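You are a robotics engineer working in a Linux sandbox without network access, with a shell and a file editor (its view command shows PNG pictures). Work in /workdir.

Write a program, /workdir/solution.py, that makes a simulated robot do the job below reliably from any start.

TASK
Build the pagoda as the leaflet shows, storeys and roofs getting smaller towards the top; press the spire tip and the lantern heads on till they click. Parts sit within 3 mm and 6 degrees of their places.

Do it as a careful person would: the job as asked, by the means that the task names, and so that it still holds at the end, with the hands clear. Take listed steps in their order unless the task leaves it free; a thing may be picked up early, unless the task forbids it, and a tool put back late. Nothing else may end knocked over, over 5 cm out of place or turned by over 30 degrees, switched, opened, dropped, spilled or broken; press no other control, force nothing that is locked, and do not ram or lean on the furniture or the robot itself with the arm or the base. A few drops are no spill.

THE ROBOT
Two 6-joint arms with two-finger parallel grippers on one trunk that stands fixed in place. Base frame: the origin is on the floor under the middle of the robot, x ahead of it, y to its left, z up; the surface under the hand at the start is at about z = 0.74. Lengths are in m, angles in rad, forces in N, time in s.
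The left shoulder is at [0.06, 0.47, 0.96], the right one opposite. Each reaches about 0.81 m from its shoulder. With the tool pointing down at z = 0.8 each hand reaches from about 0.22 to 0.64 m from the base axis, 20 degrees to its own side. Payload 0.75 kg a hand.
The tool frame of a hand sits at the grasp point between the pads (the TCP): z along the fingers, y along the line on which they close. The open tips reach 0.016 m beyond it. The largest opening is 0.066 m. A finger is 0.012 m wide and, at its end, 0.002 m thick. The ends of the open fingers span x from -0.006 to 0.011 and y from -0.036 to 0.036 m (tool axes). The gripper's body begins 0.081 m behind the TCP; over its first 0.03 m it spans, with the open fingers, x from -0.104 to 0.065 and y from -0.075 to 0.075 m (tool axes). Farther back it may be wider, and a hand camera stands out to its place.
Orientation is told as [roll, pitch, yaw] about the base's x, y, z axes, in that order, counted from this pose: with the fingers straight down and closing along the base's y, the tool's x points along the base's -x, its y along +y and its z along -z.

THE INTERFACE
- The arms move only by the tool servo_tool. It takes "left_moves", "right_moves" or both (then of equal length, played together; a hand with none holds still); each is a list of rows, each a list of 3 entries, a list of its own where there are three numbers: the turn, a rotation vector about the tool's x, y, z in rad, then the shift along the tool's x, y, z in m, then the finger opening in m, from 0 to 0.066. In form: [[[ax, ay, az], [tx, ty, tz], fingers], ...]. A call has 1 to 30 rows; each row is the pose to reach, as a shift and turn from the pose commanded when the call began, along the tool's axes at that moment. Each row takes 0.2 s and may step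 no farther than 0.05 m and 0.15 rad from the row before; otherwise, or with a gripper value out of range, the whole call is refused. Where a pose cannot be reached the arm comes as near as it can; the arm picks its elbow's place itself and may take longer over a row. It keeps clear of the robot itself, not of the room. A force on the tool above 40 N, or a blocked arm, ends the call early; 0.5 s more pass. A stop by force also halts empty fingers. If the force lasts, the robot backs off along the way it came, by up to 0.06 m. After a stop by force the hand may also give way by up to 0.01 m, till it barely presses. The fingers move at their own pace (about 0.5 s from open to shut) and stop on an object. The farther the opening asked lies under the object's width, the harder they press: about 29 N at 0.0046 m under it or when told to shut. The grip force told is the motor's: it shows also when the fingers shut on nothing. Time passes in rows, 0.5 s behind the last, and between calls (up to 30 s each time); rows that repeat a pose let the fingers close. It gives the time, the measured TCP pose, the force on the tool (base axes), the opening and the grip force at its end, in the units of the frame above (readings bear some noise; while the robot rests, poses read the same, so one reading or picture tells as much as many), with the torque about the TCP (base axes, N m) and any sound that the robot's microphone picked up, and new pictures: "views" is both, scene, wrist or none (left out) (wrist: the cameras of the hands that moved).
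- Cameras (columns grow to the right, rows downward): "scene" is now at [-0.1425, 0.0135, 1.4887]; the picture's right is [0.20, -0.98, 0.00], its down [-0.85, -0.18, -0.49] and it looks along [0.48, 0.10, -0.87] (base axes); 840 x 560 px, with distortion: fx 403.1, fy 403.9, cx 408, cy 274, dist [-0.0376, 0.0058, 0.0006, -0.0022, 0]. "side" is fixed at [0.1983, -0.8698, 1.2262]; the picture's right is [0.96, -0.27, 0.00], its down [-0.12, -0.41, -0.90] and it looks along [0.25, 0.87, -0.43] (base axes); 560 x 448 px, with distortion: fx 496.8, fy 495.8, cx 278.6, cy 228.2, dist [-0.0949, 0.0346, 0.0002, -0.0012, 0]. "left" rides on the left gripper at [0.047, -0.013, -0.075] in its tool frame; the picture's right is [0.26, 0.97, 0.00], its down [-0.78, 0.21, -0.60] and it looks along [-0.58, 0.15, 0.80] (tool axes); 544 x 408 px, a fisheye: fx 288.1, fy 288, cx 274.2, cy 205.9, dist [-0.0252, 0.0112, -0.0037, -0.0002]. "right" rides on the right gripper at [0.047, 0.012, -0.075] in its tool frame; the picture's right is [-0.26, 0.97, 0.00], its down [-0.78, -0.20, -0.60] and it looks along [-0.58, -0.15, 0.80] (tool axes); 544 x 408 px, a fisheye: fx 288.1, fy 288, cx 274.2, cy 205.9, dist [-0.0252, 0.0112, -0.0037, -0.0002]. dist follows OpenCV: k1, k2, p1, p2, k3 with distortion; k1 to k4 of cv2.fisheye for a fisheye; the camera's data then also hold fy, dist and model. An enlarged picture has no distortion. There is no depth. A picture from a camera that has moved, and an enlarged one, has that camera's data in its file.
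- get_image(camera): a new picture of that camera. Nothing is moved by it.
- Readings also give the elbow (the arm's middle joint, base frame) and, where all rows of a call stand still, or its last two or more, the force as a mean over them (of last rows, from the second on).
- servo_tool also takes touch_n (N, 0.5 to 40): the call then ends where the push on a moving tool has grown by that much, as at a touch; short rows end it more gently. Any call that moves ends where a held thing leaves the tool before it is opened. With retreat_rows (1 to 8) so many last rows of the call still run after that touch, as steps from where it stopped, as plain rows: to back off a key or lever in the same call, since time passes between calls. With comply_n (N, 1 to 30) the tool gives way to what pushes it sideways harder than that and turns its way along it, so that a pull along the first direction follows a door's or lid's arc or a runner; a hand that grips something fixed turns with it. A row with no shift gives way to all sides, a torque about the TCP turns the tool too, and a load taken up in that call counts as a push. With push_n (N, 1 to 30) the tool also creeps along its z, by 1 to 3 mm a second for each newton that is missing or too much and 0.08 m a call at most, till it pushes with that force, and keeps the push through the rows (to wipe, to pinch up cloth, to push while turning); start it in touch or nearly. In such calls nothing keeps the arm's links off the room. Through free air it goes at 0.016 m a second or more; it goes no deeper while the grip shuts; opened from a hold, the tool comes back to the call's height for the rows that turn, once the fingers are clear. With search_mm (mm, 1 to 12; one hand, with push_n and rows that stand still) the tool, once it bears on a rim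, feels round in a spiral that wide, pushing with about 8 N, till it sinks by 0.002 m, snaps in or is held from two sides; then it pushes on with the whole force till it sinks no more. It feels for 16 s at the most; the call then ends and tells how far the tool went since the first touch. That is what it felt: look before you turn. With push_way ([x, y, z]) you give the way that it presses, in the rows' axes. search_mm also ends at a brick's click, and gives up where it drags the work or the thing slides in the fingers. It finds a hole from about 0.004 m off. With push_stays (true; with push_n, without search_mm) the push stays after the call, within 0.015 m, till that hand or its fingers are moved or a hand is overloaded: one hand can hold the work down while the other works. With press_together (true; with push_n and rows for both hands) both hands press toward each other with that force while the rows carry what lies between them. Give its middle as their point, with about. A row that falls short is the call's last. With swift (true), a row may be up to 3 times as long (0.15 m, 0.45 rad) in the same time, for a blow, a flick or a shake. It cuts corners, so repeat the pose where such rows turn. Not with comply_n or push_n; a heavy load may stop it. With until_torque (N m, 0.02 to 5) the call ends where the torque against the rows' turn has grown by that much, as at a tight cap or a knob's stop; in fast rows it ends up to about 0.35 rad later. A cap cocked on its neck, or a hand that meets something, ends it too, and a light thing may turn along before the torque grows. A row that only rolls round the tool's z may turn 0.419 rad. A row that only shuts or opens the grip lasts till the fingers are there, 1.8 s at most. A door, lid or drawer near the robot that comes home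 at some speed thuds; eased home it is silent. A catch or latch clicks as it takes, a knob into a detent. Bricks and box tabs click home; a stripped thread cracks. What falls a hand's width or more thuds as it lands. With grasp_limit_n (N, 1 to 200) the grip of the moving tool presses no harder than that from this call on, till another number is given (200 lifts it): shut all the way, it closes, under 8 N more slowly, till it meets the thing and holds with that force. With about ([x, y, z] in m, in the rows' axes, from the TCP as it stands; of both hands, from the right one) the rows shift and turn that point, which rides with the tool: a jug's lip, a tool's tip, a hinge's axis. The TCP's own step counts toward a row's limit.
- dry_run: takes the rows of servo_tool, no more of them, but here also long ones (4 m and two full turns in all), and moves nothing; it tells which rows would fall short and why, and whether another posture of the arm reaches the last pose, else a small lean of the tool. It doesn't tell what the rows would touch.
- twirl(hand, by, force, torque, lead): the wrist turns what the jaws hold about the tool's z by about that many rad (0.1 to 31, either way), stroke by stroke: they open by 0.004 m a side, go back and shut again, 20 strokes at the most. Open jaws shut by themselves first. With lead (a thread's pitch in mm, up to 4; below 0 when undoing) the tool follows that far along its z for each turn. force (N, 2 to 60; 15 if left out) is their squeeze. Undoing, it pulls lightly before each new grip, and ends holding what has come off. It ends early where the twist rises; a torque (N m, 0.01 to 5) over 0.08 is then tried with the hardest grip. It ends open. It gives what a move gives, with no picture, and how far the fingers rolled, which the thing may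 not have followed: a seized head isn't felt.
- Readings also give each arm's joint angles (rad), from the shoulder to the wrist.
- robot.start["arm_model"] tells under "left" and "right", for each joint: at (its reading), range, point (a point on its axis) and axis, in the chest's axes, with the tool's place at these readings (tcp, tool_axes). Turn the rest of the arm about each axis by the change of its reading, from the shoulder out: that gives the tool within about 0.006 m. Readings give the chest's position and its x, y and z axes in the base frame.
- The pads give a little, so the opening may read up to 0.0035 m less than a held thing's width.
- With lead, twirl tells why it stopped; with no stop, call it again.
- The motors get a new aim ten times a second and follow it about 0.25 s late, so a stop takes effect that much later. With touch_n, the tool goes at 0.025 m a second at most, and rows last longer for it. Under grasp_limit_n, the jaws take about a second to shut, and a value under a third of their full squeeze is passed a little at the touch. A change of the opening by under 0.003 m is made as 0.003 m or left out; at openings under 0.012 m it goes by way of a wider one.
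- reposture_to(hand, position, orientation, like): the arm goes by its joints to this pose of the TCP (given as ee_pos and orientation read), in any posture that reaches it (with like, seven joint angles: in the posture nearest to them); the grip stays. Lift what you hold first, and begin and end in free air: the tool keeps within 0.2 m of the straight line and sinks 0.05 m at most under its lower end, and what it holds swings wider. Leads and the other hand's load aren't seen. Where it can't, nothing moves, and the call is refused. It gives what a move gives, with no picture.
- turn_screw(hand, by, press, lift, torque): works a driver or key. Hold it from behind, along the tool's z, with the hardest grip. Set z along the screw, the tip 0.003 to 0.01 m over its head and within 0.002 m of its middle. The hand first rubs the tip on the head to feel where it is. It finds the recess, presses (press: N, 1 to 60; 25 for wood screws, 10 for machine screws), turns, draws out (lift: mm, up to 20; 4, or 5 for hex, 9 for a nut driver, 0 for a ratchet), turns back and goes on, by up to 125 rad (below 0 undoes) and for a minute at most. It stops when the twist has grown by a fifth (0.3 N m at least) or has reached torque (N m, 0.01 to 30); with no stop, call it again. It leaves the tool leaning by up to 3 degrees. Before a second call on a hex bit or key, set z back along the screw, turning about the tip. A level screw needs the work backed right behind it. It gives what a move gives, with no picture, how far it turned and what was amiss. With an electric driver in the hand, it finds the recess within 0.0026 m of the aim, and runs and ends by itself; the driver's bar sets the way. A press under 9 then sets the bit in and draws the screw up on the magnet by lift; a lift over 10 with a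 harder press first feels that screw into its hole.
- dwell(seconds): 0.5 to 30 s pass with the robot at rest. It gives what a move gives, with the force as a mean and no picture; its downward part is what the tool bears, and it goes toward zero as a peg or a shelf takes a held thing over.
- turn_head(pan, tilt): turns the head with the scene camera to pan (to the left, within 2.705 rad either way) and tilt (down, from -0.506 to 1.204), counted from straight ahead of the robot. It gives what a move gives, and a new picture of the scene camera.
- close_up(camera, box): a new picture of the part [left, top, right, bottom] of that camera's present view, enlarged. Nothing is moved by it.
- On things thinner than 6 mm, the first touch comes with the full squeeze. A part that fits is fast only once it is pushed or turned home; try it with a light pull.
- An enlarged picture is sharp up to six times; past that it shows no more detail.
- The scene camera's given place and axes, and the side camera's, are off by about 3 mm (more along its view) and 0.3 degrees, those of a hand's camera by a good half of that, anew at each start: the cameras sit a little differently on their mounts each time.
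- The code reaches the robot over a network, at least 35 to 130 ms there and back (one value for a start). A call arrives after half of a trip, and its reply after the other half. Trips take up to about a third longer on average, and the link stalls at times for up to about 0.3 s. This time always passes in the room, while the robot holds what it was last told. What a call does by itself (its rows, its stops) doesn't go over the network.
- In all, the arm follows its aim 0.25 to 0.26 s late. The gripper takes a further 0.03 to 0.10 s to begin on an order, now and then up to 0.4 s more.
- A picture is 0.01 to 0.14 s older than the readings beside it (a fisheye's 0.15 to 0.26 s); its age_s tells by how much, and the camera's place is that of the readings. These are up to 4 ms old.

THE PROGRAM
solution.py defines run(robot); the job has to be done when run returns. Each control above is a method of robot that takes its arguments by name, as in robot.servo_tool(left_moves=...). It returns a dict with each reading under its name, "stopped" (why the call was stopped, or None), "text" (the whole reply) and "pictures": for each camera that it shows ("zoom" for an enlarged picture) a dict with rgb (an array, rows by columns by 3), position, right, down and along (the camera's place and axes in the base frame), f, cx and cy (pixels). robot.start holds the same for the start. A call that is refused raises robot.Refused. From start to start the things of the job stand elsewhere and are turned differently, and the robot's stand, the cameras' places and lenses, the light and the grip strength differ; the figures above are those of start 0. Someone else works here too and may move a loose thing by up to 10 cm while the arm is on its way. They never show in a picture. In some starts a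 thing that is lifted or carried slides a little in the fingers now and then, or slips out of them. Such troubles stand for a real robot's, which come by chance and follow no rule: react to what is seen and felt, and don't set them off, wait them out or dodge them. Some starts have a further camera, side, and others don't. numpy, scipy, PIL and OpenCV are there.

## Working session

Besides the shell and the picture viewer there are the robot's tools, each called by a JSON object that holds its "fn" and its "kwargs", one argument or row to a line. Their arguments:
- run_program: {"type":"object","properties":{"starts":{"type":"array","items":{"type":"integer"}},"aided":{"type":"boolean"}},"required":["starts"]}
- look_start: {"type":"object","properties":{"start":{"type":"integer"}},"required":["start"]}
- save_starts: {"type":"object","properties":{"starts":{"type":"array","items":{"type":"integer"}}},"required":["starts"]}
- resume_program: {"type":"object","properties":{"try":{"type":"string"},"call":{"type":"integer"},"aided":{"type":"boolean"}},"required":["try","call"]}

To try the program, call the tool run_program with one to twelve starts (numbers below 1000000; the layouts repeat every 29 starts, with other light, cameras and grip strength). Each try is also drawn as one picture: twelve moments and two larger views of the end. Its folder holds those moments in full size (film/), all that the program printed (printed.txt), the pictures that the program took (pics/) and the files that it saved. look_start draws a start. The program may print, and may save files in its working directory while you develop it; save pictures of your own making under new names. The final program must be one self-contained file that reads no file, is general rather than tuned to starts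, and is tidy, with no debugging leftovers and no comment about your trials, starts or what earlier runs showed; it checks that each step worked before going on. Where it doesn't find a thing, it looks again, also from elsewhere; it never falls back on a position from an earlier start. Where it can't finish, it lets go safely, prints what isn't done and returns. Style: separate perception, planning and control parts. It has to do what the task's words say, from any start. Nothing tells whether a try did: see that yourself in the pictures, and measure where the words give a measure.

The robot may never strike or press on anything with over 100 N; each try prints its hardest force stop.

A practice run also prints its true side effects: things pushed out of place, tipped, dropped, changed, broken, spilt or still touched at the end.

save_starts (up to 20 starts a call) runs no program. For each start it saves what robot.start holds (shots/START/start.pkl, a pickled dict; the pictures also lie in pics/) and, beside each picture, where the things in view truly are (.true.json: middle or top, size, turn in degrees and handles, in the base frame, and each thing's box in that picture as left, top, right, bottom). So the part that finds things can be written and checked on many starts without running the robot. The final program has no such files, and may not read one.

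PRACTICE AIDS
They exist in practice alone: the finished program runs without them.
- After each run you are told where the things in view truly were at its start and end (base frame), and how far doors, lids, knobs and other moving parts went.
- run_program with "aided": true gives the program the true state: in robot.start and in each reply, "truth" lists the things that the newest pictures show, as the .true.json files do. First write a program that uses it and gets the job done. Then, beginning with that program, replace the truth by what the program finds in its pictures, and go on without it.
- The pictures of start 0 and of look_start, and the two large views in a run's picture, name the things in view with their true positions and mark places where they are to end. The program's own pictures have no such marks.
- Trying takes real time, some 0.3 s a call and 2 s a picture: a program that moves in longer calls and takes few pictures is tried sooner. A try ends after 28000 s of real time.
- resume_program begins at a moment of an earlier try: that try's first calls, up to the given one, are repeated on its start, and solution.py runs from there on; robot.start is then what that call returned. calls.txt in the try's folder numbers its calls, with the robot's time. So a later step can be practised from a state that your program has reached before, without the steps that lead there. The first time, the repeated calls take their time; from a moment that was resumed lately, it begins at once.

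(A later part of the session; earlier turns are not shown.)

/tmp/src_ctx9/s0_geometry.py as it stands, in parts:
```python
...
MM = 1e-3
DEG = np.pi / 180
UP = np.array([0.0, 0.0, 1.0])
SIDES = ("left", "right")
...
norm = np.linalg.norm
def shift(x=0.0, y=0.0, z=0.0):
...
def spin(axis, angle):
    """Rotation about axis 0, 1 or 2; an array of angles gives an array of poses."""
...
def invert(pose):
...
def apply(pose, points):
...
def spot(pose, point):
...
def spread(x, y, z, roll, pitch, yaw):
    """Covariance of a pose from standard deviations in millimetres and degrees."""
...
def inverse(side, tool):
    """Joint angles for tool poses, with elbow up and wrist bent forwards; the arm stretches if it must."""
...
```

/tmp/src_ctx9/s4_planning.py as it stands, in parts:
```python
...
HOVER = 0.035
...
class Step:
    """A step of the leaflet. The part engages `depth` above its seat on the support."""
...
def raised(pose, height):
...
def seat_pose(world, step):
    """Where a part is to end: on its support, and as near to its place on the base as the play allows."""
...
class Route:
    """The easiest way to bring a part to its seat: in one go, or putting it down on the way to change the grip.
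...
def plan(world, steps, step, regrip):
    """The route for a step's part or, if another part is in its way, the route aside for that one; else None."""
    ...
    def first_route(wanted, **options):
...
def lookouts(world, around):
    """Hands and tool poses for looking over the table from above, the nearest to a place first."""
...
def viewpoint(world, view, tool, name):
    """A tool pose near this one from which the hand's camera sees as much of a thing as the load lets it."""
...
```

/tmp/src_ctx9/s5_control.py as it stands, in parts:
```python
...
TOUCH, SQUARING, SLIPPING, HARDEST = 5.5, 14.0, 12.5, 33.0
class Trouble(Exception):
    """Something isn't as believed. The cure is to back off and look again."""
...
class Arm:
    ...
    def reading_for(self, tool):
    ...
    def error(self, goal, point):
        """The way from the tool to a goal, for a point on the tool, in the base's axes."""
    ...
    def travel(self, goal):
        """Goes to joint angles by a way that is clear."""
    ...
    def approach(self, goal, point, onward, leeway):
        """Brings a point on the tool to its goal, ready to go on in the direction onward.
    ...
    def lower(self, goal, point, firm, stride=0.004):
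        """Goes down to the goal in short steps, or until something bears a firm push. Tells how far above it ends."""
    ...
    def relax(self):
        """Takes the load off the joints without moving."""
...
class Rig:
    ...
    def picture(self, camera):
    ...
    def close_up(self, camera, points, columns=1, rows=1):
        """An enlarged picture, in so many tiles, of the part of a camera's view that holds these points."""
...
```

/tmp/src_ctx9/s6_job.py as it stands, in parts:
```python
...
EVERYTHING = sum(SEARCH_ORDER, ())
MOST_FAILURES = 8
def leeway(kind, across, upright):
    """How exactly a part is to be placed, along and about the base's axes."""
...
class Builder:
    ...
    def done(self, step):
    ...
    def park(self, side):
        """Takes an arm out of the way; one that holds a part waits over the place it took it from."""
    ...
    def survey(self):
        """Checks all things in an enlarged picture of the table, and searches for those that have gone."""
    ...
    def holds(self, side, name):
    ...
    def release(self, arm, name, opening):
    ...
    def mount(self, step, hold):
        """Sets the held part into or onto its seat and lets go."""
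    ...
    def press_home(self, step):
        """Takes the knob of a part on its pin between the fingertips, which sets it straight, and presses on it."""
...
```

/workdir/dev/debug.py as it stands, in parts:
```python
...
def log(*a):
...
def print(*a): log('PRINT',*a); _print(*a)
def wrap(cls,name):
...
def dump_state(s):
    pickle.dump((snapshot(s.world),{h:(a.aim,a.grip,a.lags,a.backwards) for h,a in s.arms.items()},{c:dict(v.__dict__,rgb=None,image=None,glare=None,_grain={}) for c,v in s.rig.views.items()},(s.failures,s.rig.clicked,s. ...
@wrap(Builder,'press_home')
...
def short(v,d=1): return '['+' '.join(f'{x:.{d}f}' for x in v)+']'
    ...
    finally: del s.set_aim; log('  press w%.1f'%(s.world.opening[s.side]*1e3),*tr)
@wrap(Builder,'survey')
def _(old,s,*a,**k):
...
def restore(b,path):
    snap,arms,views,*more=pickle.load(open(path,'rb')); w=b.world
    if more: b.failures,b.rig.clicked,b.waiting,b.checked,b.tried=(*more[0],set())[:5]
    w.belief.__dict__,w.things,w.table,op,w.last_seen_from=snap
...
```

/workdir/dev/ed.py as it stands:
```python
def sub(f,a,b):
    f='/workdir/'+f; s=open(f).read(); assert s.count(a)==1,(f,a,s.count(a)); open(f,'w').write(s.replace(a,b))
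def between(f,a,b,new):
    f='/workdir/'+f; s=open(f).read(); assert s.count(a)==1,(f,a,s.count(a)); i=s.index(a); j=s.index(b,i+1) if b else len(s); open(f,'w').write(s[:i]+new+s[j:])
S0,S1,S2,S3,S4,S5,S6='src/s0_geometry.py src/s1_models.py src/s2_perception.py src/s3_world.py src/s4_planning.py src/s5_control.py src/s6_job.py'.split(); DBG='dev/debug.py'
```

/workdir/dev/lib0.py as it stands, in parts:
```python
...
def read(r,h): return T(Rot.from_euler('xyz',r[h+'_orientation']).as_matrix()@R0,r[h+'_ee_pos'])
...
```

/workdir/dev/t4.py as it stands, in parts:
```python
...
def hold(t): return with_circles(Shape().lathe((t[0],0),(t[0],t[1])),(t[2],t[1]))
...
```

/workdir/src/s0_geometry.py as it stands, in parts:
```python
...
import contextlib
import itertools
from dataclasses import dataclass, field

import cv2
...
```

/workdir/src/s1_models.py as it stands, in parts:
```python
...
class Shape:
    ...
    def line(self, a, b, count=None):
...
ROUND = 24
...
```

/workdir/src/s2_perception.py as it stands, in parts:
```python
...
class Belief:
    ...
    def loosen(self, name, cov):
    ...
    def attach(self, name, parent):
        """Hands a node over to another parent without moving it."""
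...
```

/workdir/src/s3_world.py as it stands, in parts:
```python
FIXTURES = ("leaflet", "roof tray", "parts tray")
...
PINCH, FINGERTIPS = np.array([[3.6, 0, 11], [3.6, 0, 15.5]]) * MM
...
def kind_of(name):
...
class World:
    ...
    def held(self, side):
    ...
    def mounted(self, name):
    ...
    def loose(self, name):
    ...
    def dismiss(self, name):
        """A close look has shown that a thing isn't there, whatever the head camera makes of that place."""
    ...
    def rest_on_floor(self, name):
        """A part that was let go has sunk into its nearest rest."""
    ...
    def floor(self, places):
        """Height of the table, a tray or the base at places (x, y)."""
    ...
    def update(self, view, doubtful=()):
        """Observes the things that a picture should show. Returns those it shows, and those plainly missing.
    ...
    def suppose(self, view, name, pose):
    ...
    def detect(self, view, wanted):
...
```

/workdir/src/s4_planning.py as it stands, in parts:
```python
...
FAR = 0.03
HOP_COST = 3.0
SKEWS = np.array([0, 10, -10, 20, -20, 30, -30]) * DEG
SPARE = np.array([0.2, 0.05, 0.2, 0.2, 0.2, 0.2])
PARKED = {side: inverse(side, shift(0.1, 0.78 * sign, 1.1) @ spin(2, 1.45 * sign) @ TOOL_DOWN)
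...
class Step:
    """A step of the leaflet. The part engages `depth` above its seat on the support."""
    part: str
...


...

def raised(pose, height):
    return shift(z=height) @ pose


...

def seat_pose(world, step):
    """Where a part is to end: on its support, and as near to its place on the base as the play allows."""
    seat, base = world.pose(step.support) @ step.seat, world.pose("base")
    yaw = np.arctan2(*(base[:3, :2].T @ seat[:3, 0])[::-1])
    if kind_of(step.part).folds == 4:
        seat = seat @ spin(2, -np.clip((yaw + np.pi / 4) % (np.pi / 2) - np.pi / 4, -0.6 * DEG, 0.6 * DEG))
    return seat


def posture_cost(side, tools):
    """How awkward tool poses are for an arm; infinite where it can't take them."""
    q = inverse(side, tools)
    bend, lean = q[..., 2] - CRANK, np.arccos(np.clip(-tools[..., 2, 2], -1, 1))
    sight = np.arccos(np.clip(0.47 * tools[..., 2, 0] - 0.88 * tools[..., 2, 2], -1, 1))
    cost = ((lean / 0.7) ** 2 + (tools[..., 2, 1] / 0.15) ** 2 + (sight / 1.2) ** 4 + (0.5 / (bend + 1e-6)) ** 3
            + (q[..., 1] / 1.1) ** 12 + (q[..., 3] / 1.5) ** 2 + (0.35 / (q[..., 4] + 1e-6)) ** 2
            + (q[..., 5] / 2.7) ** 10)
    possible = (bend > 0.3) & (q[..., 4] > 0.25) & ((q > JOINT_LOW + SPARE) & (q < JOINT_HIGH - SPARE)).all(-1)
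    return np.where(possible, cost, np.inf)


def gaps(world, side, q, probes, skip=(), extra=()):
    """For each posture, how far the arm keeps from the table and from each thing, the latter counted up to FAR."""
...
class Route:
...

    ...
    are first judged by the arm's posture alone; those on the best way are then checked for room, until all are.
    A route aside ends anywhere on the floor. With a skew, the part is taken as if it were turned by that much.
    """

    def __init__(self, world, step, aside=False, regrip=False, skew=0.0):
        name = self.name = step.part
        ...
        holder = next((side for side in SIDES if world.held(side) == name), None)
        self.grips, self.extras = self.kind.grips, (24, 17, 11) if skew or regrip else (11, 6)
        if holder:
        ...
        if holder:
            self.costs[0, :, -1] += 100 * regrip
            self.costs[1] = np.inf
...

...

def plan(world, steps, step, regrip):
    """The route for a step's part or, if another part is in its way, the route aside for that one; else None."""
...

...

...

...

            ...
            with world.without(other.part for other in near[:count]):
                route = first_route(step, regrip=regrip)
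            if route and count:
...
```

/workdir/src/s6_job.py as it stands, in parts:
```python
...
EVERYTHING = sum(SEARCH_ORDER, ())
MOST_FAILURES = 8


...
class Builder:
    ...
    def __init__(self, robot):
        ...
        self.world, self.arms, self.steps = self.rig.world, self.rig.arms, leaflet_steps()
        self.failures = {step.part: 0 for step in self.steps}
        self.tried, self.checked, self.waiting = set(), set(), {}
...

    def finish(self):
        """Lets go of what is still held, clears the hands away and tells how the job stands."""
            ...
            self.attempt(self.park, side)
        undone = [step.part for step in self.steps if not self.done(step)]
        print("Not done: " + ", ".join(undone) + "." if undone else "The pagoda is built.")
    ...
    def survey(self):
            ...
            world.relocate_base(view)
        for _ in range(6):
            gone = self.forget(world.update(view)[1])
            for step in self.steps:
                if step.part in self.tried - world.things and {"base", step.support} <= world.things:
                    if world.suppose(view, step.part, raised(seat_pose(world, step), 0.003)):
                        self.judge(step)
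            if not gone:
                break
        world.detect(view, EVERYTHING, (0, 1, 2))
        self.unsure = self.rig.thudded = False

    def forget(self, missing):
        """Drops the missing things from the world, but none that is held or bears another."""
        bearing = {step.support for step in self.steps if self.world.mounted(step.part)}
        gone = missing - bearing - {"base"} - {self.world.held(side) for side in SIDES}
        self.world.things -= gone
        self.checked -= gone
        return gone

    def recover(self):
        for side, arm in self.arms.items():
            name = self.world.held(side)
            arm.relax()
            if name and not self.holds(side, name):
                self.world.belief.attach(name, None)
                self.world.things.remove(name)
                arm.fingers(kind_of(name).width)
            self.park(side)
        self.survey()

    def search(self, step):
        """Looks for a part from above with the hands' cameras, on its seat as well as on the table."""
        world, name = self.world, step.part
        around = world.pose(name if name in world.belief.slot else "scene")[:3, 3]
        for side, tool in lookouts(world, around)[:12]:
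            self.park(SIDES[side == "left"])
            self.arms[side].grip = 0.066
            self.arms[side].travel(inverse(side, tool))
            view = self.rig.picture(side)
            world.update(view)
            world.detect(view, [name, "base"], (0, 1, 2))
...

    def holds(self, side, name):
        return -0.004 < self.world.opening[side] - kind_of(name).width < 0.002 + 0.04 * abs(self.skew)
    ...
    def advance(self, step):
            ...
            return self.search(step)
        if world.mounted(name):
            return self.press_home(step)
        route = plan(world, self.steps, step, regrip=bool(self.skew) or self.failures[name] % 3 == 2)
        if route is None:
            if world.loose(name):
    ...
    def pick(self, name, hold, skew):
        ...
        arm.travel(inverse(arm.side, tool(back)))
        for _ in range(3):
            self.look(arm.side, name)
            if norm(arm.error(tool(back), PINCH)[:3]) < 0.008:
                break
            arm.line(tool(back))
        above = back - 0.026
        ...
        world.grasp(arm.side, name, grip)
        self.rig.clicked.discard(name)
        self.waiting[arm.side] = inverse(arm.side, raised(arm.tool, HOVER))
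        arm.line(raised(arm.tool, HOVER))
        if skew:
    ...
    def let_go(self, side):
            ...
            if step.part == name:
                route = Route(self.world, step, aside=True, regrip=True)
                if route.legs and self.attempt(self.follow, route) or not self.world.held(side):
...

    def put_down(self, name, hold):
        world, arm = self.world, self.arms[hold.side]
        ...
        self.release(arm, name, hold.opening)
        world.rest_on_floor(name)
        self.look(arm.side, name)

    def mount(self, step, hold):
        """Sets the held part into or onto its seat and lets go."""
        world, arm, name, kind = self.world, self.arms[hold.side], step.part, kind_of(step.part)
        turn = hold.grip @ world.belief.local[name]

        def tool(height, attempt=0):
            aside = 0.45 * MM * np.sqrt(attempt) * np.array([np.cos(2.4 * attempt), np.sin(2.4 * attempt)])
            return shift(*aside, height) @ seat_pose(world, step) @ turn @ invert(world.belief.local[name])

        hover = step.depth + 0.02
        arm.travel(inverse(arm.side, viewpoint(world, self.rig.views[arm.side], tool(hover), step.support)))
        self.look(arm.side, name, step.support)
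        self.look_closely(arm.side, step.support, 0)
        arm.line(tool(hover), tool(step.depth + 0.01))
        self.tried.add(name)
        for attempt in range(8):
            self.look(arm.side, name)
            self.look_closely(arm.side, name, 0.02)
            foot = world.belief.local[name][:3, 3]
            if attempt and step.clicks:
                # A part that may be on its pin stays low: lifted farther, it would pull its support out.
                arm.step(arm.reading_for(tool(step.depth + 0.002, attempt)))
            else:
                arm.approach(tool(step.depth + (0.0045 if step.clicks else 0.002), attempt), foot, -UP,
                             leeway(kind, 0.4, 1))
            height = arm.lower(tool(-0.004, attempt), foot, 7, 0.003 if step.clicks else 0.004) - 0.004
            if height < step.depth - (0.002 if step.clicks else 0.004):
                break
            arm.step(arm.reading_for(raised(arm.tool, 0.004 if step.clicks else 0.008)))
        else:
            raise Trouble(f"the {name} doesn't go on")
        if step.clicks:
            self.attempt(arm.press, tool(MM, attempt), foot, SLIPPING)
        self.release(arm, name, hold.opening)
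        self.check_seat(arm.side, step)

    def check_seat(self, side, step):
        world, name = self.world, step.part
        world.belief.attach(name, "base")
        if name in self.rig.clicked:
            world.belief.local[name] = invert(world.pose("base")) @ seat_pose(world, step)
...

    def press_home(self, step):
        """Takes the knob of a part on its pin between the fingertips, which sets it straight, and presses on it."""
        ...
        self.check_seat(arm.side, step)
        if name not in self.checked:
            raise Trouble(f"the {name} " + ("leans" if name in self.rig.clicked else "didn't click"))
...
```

```bash
cd /workdir; cat > /tmp/e3.py <<'E'
exec(open('/workdir/dev/ed.py').read())
# ---- planning
between(S4,'''    """A step of the leaflet.''','def raised(','''    """A step of the leaflet. The part engages `depth` above its seat on the support, and ends over `below`."""
    part: str
    support: str
    seat: np.ndarray
    depth: float
    clicks: bool
    below: str


def leaflet_steps():
    def step(part, support, x, y, z, depth, clicks=False, below=None):
        return Step(part, support, np.array([x, y, z]) * MM, depth * MM, clicks, below or support)

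    steps = [step("stairs", "base", 0, -30.5, 6, 8)]
    steps += [step(f"post {n}", "base", x, -68, 6, 8) for n, x in ((1, -62), (2, 62))]
    steps += [step(f"head {n}", f"post {n}", 0, 0, 30, 9, True) for n in (1, 2)]
    for n in range(1, 6):
        steps.append(step(f"storey {n}", f"roof {n - 1}", 0, 0, 22, 10) if n > 1 else
                     step("storey 1", "base", *TOWER_FOOT, 10))
        steps.append(step(f"roof {n}", f"storey {n}", 0, 0, 16, 8))
    steps.append(step("spire", "roof 5", 0, 0, 22, 16))
    for n in (1, 2, 3):
        steps.append(step(f"ring {n}", "spire", 0, 0, 4 + 12 * n, 58 - 12 * n, below=steps[-1].part))
    return steps + [step("tip", "spire", 0, 0, 52, 10, True, "ring 3")]


''')
sub(S4,'HOP_COST = 3.0\n','HOP_COST = 3.0\nTOWER_FOOT = np.array([0, 25, 30])\n')
between(S4,'def seat_pose(','def posture_cost','''def seat_pose(world, step):
    """Where a part is to end: upright on its support, and as square to the base as the play allows."""
    support, base = world.pose(step.support), world.pose("base")
    seat = shift(*support[:3, 3] - base[:3, 3]) @ base @ shift(*step.seat)
    if kind_of(step.part).folds < 4 or kind_of(step.part).folds == ROUND:
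        return seat
    yaw = np.arctan2(*(base[:3, :2].T @ support[:3, 0])[::-1])
    return seat @ spin(2, yaw - np.clip((yaw + np.pi / 4) % (np.pi / 2) - np.pi / 4, -0.6 * DEG, 0.6 * DEG))


def lean_offset(world, step):
    """How far aside of its seat a part engages, as its support leans."""
    return (spot(world.pose(step.support), step.seat + step.depth * UP) - seat_pose(world, step)[:3, 3])[:2]


def plumb_offset(world, step):
    """How far aside of its seat a storey or roof is aimed, so that the play of the joints doesn't add up."""
    way = 1.5 * (spot(world.pose("base"), TOWER_FOOT * MM) - seat_pose(world, step)[:3, 3])[:2]
    return way * min(1.0, 1.2 * MM / (norm(way) + 1e-9)) * (kind_of(step.part).folds == 4)


''')
sub(S4,'''    A route aside ends anywhere on the floor. With a skew, the part is taken as if it were turned by that much.
''','''    A route aside ends anywhere on the floor. With a skew, the part is taken as if it were turned by that much.
    A wary route takes a part with the fingers wide, and doesn't trust a grip that it finds.
''')
sub(S4,'aside=False, regrip=False, skew=0.0):','aside=False, wary=False, skew=0.0):')
sub(S4,'(24, 17, 11) if skew or regrip else (11, 6)','(24, 17, 11, 6) if skew or wary else (11, 6)')
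sub(S4,'100 * regrip','100 * wary')
sub(S4,'def plan(world, steps, step, regrip):','def plan(world, steps, step, wary):')
sub(S4,'first_route(step, regrip=regrip)','first_route(step, wary=wary)')
# ---- job
sub(S6,'MOST_FAILURES = 8\n','MOST_FAILURES, MOST_TURNS = 9, 32\n')
between(S6,'        self.failures = {step.part','    def finish','''        self.failures, self.turns = Counter(), Counter()
        self.tried, self.waiting = set(), {}
        self.unsure, self.regrip, self.skew = False, False, 0.0

    def build(self):
        self.attempt(self.begin)
        while self.next_step():
            while step := self.next_step():
                self.turns[step.part] += 1
                if not self.attempt(self.advance, step):
                    self.failures[step.part] += 1
                    self.regrip = True
                if self.unsure or self.rig.thudded:
                    self.attempt(self.recover)
            self.attempt(self.recover)

    def attempt(self, action, *arguments):
        try:
            action(*arguments)
        except Trouble as trouble:
            print(f"Trouble: {trouble}.")
            self.unsure = True
            return False
        return True

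    def next_step(self):
        """The first step that is neither done, nor given up, nor behind one that was."""
        blocked = set()
        for step in self.steps:
            if step.part not in self.world.seated:
                if (self.failures[step.part] < MOST_FAILURES and self.turns[step.part] < MOST_TURNS
                        and step.below not in blocked):
                    return step
                blocked.add(step.part)
        return None

''')
sub(S6,'if not self.done(step)]','if step.part not in self.world.seated]')
sub(S0,'import itertools\n','import itertools\nfrom collections import Counter\n')
between(S6,'        for _ in range(6):\n            gone','    def holds(self','''        for _ in range(6):
            gone = self.forget(world.update(view)[1])
            for step in self.steps:
                if step.part in self.tried - world.things and {"base", step.below} <= world.things:
                    if world.suppose(view, step.part, raised(seat_pose(world, step), 0.003)):
                        self.judge(step)
            if not gone:
                break
        world.detect(view, EVERYTHING)
        self.unsure = self.rig.thudded = False

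    def forget(self, missing):
        """Drops the missing things from the world, but none that is held or bears another."""
        bearing = {name for step in self.steps if self.world.mounted(step.part) for name in (step.support, step.below)}
        gone = missing - bearing - {"base"} - {self.world.held(side) for side in SIDES}
        self.world.things -= gone
        self.world.seated -= gone
        return gone

    def recover(self):
        for side, arm in self.arms.items():
            name = self.world.held(side)
            arm.relax()
            if name and not self.holds(side, name):
                self.give_up_hold(arm, name)
            self.park(side)
        self.survey()

    def give_up_hold(self, arm, name):
        """A part has slipped. If the fingers have caught some end of it, they set it back; else they rise from it."""
        try:
            if self.world.opening[arm.side] > 0.002:
                self.set_back(arm, name)
        finally:
            self.world.belief.attach(name, None)
            self.world.things.remove(name)
            self.skew = 0.0
        arm.line(raised(arm.tool, HOVER))

    def search(self, step):
        """Looks for a part from above with the hands' cameras, on its seat as well as on the table."""
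        world, name = self.world, step.part
        around = world.pose(name if name in world.belief.slot else "scene")[:3, 3]
        for side, tool in lookouts(world, around)[:12]:
            self.park(SIDES[side == "left"])
            self.arms[side].grip = 0.066
            self.arms[side].travel(inverse(side, tool))
            view = self.rig.picture(side)
            world.update(view)
            world.detect(view, [name, "base"])
            if {name, "base"} <= world.things:
                return
        world.mirages.clear()
        self.failures[name] += 2
        raise Trouble(f"the {name} can't be found")

    def look(self, side, *needed):
        """Looks with a hand's camera. A needed part that lies otherwise than believed is taken in as it lies."""
        world, view = self.world, self.rig.picture(side)
        seen, missing = world.update(view, doubtful=(*needed, "base"))
        self.unsure |= any(world.loose(name) and name not in FIXTURES for name in missing)
        for name in sorted(set(needed) - seen):
            if world.loose(name) and name != "base" and not world.reconsider(view, name):
                world.dismiss(name)
            raise Trouble(f"the {name} isn't as it was")

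    def look_closely(self, side, name, below):
        """An enlarged look at a small part and at what lies under it."""
        world, kind = self.world, kind_of(name)
        if kind.shape.radius < 0.035:
            points = np.vstack([apply(raised(world.pose(name), -drop), kind.shape.corners) for drop in (0, below)])
            view = self.rig.close_up(side, points)
            world.update(view, doubtful=[name])
            if kind.knob and world.mounted(name):
                world.reconsider(view, name, 54)

''')
sub(S6,'''        if world.mounted(name):
            return self.press_home(step)
        route = plan(world, self.steps, step, regrip=bool(self.skew) or self.failures[name] % 3 == 2)
''','''        if name in self.tried and step.clicks and world.loose(name) and self.on_pin(step):
            world.belief.attach(name, "base")
        if world.mounted(name):
            return self.press_home(step)
        route = plan(world, self.steps, step, wary=self.failures[name] > 0 if world.loose(name) else self.regrip)
''')
sub(S6,'''        self.rig.clicked.discard(name)
''','''        self.rig.clicked.discard(name)
        self.regrip = bool(skew)
''')
sub(S6,'''        for _ in range(3):
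            self.look(arm.side, name)
            if norm(arm.error(tool(back), PINCH)[:3]) < 0.008:''','''        for _ in range(3):
            self.look(arm.side, name)
            if self.failures[name] and world.reconsider(self.rig.views[arm.side], name):
                return
            if norm(arm.error(tool(back), PINCH)[:3]) < 0.008:''')
between(S6,'''                route = Route(self.world, step, aside=True''','    def put_down','''                route = Route(self.world, step, aside=True, wary=True)
                if not (route.legs and self.attempt(self.follow, route)) and self.world.held(side):
                    self.set_back(arm, name)

    def set_back(self, arm, name):
        self.park(arm.side)
        arm.lower(raised(arm.tool, -2 * HOVER), PINCH, TOUCH)
        self.release(arm, name, min(self.world.opening[arm.side] + 0.008, 0.066))

''')
sub(S6,'''        world.rest_on_floor(name)
''','''        world.rest_on_floor(name)
        self.unsure |= self.regrip
''')
between(S6,'    def mount(self','    def press_home','''    def mount(self, step, hold):
        """Sets the held part into or onto its seat and lets go."""
        world, arm, name, kind = self.world, self.arms[hold.side], step.part, kind_of(step.part)
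        turn = hold.grip @ world.belief.local[name]

        def tool(height, aside=(0, 0)):
            return shift(*aside, height) @ seat_pose(world, step) @ turn @ invert(world.belief.local[name])

        if step.support in ("post 1", "post 2", "spire"):
            self.take_as_seated(next(other for other in self.steps if other.part == step.support))
        hover = step.depth + 0.02
        arm.travel(inverse(arm.side, viewpoint(world, self.rig.views[arm.side], tool(hover), step.below)))
        self.look(arm.side, name, step.below)
        self.look_closely(arm.side, step.support, 0)
        arm.line(tool(hover), tool(step.depth + 0.01))
        self.tried.add(name)
        for attempt in range(8):
            self.look(arm.side, name)
            self.look_closely(arm.side, name, 0.02)
            foot, spiral = world.belief.local[name][:3, 3], np.array([np.cos(2.4 * attempt), np.sin(2.4 * attempt)])
            aside = lean_offset(world, step) + 0.4 * plumb_offset(world, step) + 0.45 * MM * np.sqrt(attempt) * spiral
            if attempt and step.clicks:
                # A part that may be on its pin stays low: lifted farther, it would pull its support out.
                arm.step(arm.reading_for(tool(step.depth + 0.002, aside)))
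            else:
                arm.approach(tool(step.depth + (0.0045 if step.clicks else 0.002), aside), foot, -UP,
                             leeway(kind, 0.4, 1))
            if step.clicks:
                height = arm.lower(tool(-0.004, aside), foot, 7, 0.003) - 0.004
            else:
                height = arm.lower(tool(step.depth - 0.0055, aside), foot, 7) + step.depth - 0.0055
            if height < step.depth - (0.002 if step.clicks else 0.004):
                break
            arm.step(arm.reading_for(raised(arm.tool, 0.004 if step.clicks else 0.008)))
        else:
            raise Trouble(f"the {name} doesn't go on")
        if step.clicks:
            self.attempt(arm.press, tool(MM, aside - lean_offset(world, step)), foot, SLIPPING)
        else:
            arm.lower(tool(-0.004, aside - lean_offset(world, step) + 0.6 * plumb_offset(world, step)), foot, 7)
        self.release(arm, name, hold.opening)
        self.check_seat(arm.side, step)

    def check_seat(self, side, step):
        world, name = self.world, step.part
        world.belief.attach(name, "base")
        if name in self.rig.clicked:
            world.belief.local[name] = invert(world.pose("base")) @ seat_pose(world, step)
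        world.belief.loosen(name, spread(1, 1, 1 if name in self.rig.clicked else 2, 3, 3, 1))
        seen = world.update(self.rig.picture(side), doubtful=[name])[0]
        if name not in seen and not world.reconsider(self.rig.views[side], name, 54):
            world.things.remove(name)
            raise Trouble(f"the {name} isn't on its seat")
        self.look_closely(side, name, 0)
        self.judge(step)
        if not world.mounted(name):
            raise Trouble(f"the {name} doesn't sit right")

    def misfit(self, step):
        """How far a part is aside of and above its seat, and by what angle it leans."""
        pose = invert(seat_pose(self.world, step)) @ self.world.pose(step.part)
        return norm(pose[:2, 3]), pose[2, 3], np.arccos(min(pose[2, 2], 1))

    def on_pin(self, step):
        aside, height, tilt = self.misfit(step)
        return aside < 0.012 and -0.004 < height < step.depth + 0.001 and tilt < 45 * DEG

    def judge(self, step):
        """Takes a part as seated, as still to be pressed, or as one that has to be set in anew."""
        name, clicked, (aside, height, tilt) = step.part, step.part in self.rig.clicked, self.misfit(step)
        share = 0.75 if self.failures[name] < 2 else 1.0
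        if (max(height / 0.004, tilt / (6 * DEG)) < share and aside < 0.003 * (share if step.clicks else 1)
                and (clicked or not step.clicks)):
            self.take_as_seated(step)
        elif not (step.clicks and self.on_pin(step)):
            self.world.belief.attach(name, None)

    def take_as_seated(self, step):
        seat, quantum = seat_pose(self.world, step), 2 * np.pi / kind_of(step.part).folds
        turn = invert(seat) @ self.world.pose(step.part)
        self.world.seat(step.part, step.support, seat @ spin(2, round(np.arctan2(turn[1, 0], turn[0, 0]) / quantum) * quantum))

''')
sub(S6,'if name not in self.checked:','if name not in world.seated:')
# ---- debug
sub(DBG,'(s.failures,s.rig.clicked,s.waiting,s.checked,s.tried)','(s.failures,s.rig.clicked,s.waiting,s.world.seated,s.tried)')
sub(DBG,'b.waiting,b.checked,b.tried=(*more[0],set())[:5]','b.waiting,w.seated,b.tried=(*more[0],set())[:5]; b.failures=Counter(b.failures)')
sub(DBG,"@wrap(Builder,'survey')",'''@wrap(World,'reconsider')
def _(old,s,view,name,*a):
    before=s.pose(name); t=time.process_time(); r=old(s,view,name,*a)
    if r: log('  RECONSIDERED',name,view.camera,short(spot(s.pose(name),kind_of(name).shape.centre)*1e3,0),'tilt %.0f -> %.0f'%tuple(np.degrees(np.arccos(np.clip([before[2,2],s.pose(name)[2,2]],-1,1)))),'%.2f'%(MATCH[name].support if MATCH.get(name) else 0))
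    return r
@wrap(World,'enter')
def _(old,s,view,name,*a):
    old(s,view,name,*a); m=MATCH.get(name)
    if N[0]>13 or not m or m.support<.65 or (s.pose(name)[2,2]<.99 and name!='tip'): log('  ENTER',name,view.camera,short(spot(s.pose(name),kind_of(name).shape.centre)*1e3,0),'tilt %.0f'%np.degrees(np.arccos(np.clip(s.pose(name)[2,2],-1,1))),'%.2f'%(m.support if m else 0))
@wrap(Builder,'survey')''')
E
python /tmp/e3.py; grep -n "step.seat\|set_down\|checked\|regrip\|detect(" src/*.py | cut -c1-170
```

```text
src/s3_world.py:110:        self.detect(view, ["base"])
src/s3_world.py:443:    def detect(self, view, wanted):
src/s4_planning.py:66:    seat = shift(*support[:3, 3] - base[:3, 3]) @ base @ shift(*step.seat)
src/s4_planning.py:75:    return (spot(world.pose(step.support), step.seat + step.depth * UP) - seat_pose(world, step)[:3, 3])[:2]
src/s4_planning.py:208:    are first judged by the arm's posture alone; those on the best way are then checked for room, until all are.
src/s4_planning.py:299:            unchecked = {state for leg in legs for state in leg[:2]} - set(self.holds)
src/s4_planning.py:300:            if not unchecked:
src/s4_planning.py:302:            for state in unchecked:
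src/s6_job.py:22:        self.unsure, self.regrip, self.skew = False, False, 0.0
src/s6_job.py:31:                    self.regrip = True
src/s6_job.py:75:        self.world.detect(self.rig.views["scene"], ["base", "leaflet"])
src/s6_job.py:100:        world.detect(view, EVERYTHING)
src/s6_job.py:141:            world.detect(view, [name, "base"])
src/s6_job.py:186:        route = plan(world, self.steps, step, wary=self.failures[name] > 0 if world.loose(name) else self.regrip)
src/s6_job.py:235:        self.regrip = bool(skew)
src/s6_job.py:276:        self.unsure |= self.regrip
```

```bash
cd /workdir; cat mk.sh; wc -l src/*; ls; ls runs | tail -20
```

```text
#!/bin/bash
# mk.sh final | mk.sh [settings]
cd /workdir; cat src/s[0-9]_*.py > solution.py
if [ "$1" != final ]; then cat dev/debug.py >> solution.py; echo "RESUME=None; SKIP=None; STOP_AT=None; MAX_RECOVER=25" >> solution.py; echo "$1" >> solution.py; fi
python -c "import ast;ast.parse(open('/workdir/solution.py').read())"
   119 src/s0_geometry.py
   305 src/s1_models.py
   304 src/s2_perception.py
   449 src/s3_world.py
   393 src/s4_planning.py
   237 src/s5_control.py
   396 src/s6_job.py
  2203 total
dev
mk.sh
pics
runs
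shots
solution.py
src
start0
025_start24
026_start24
027_start24
028_start24
029_start14
029_start17
029_start18
029_start2
029_start22
029_start25
029_start27
029_start5
030_start0
030_start10
030_start11
030_start13
030_start4
030_start6
030_start7
030_start9
```

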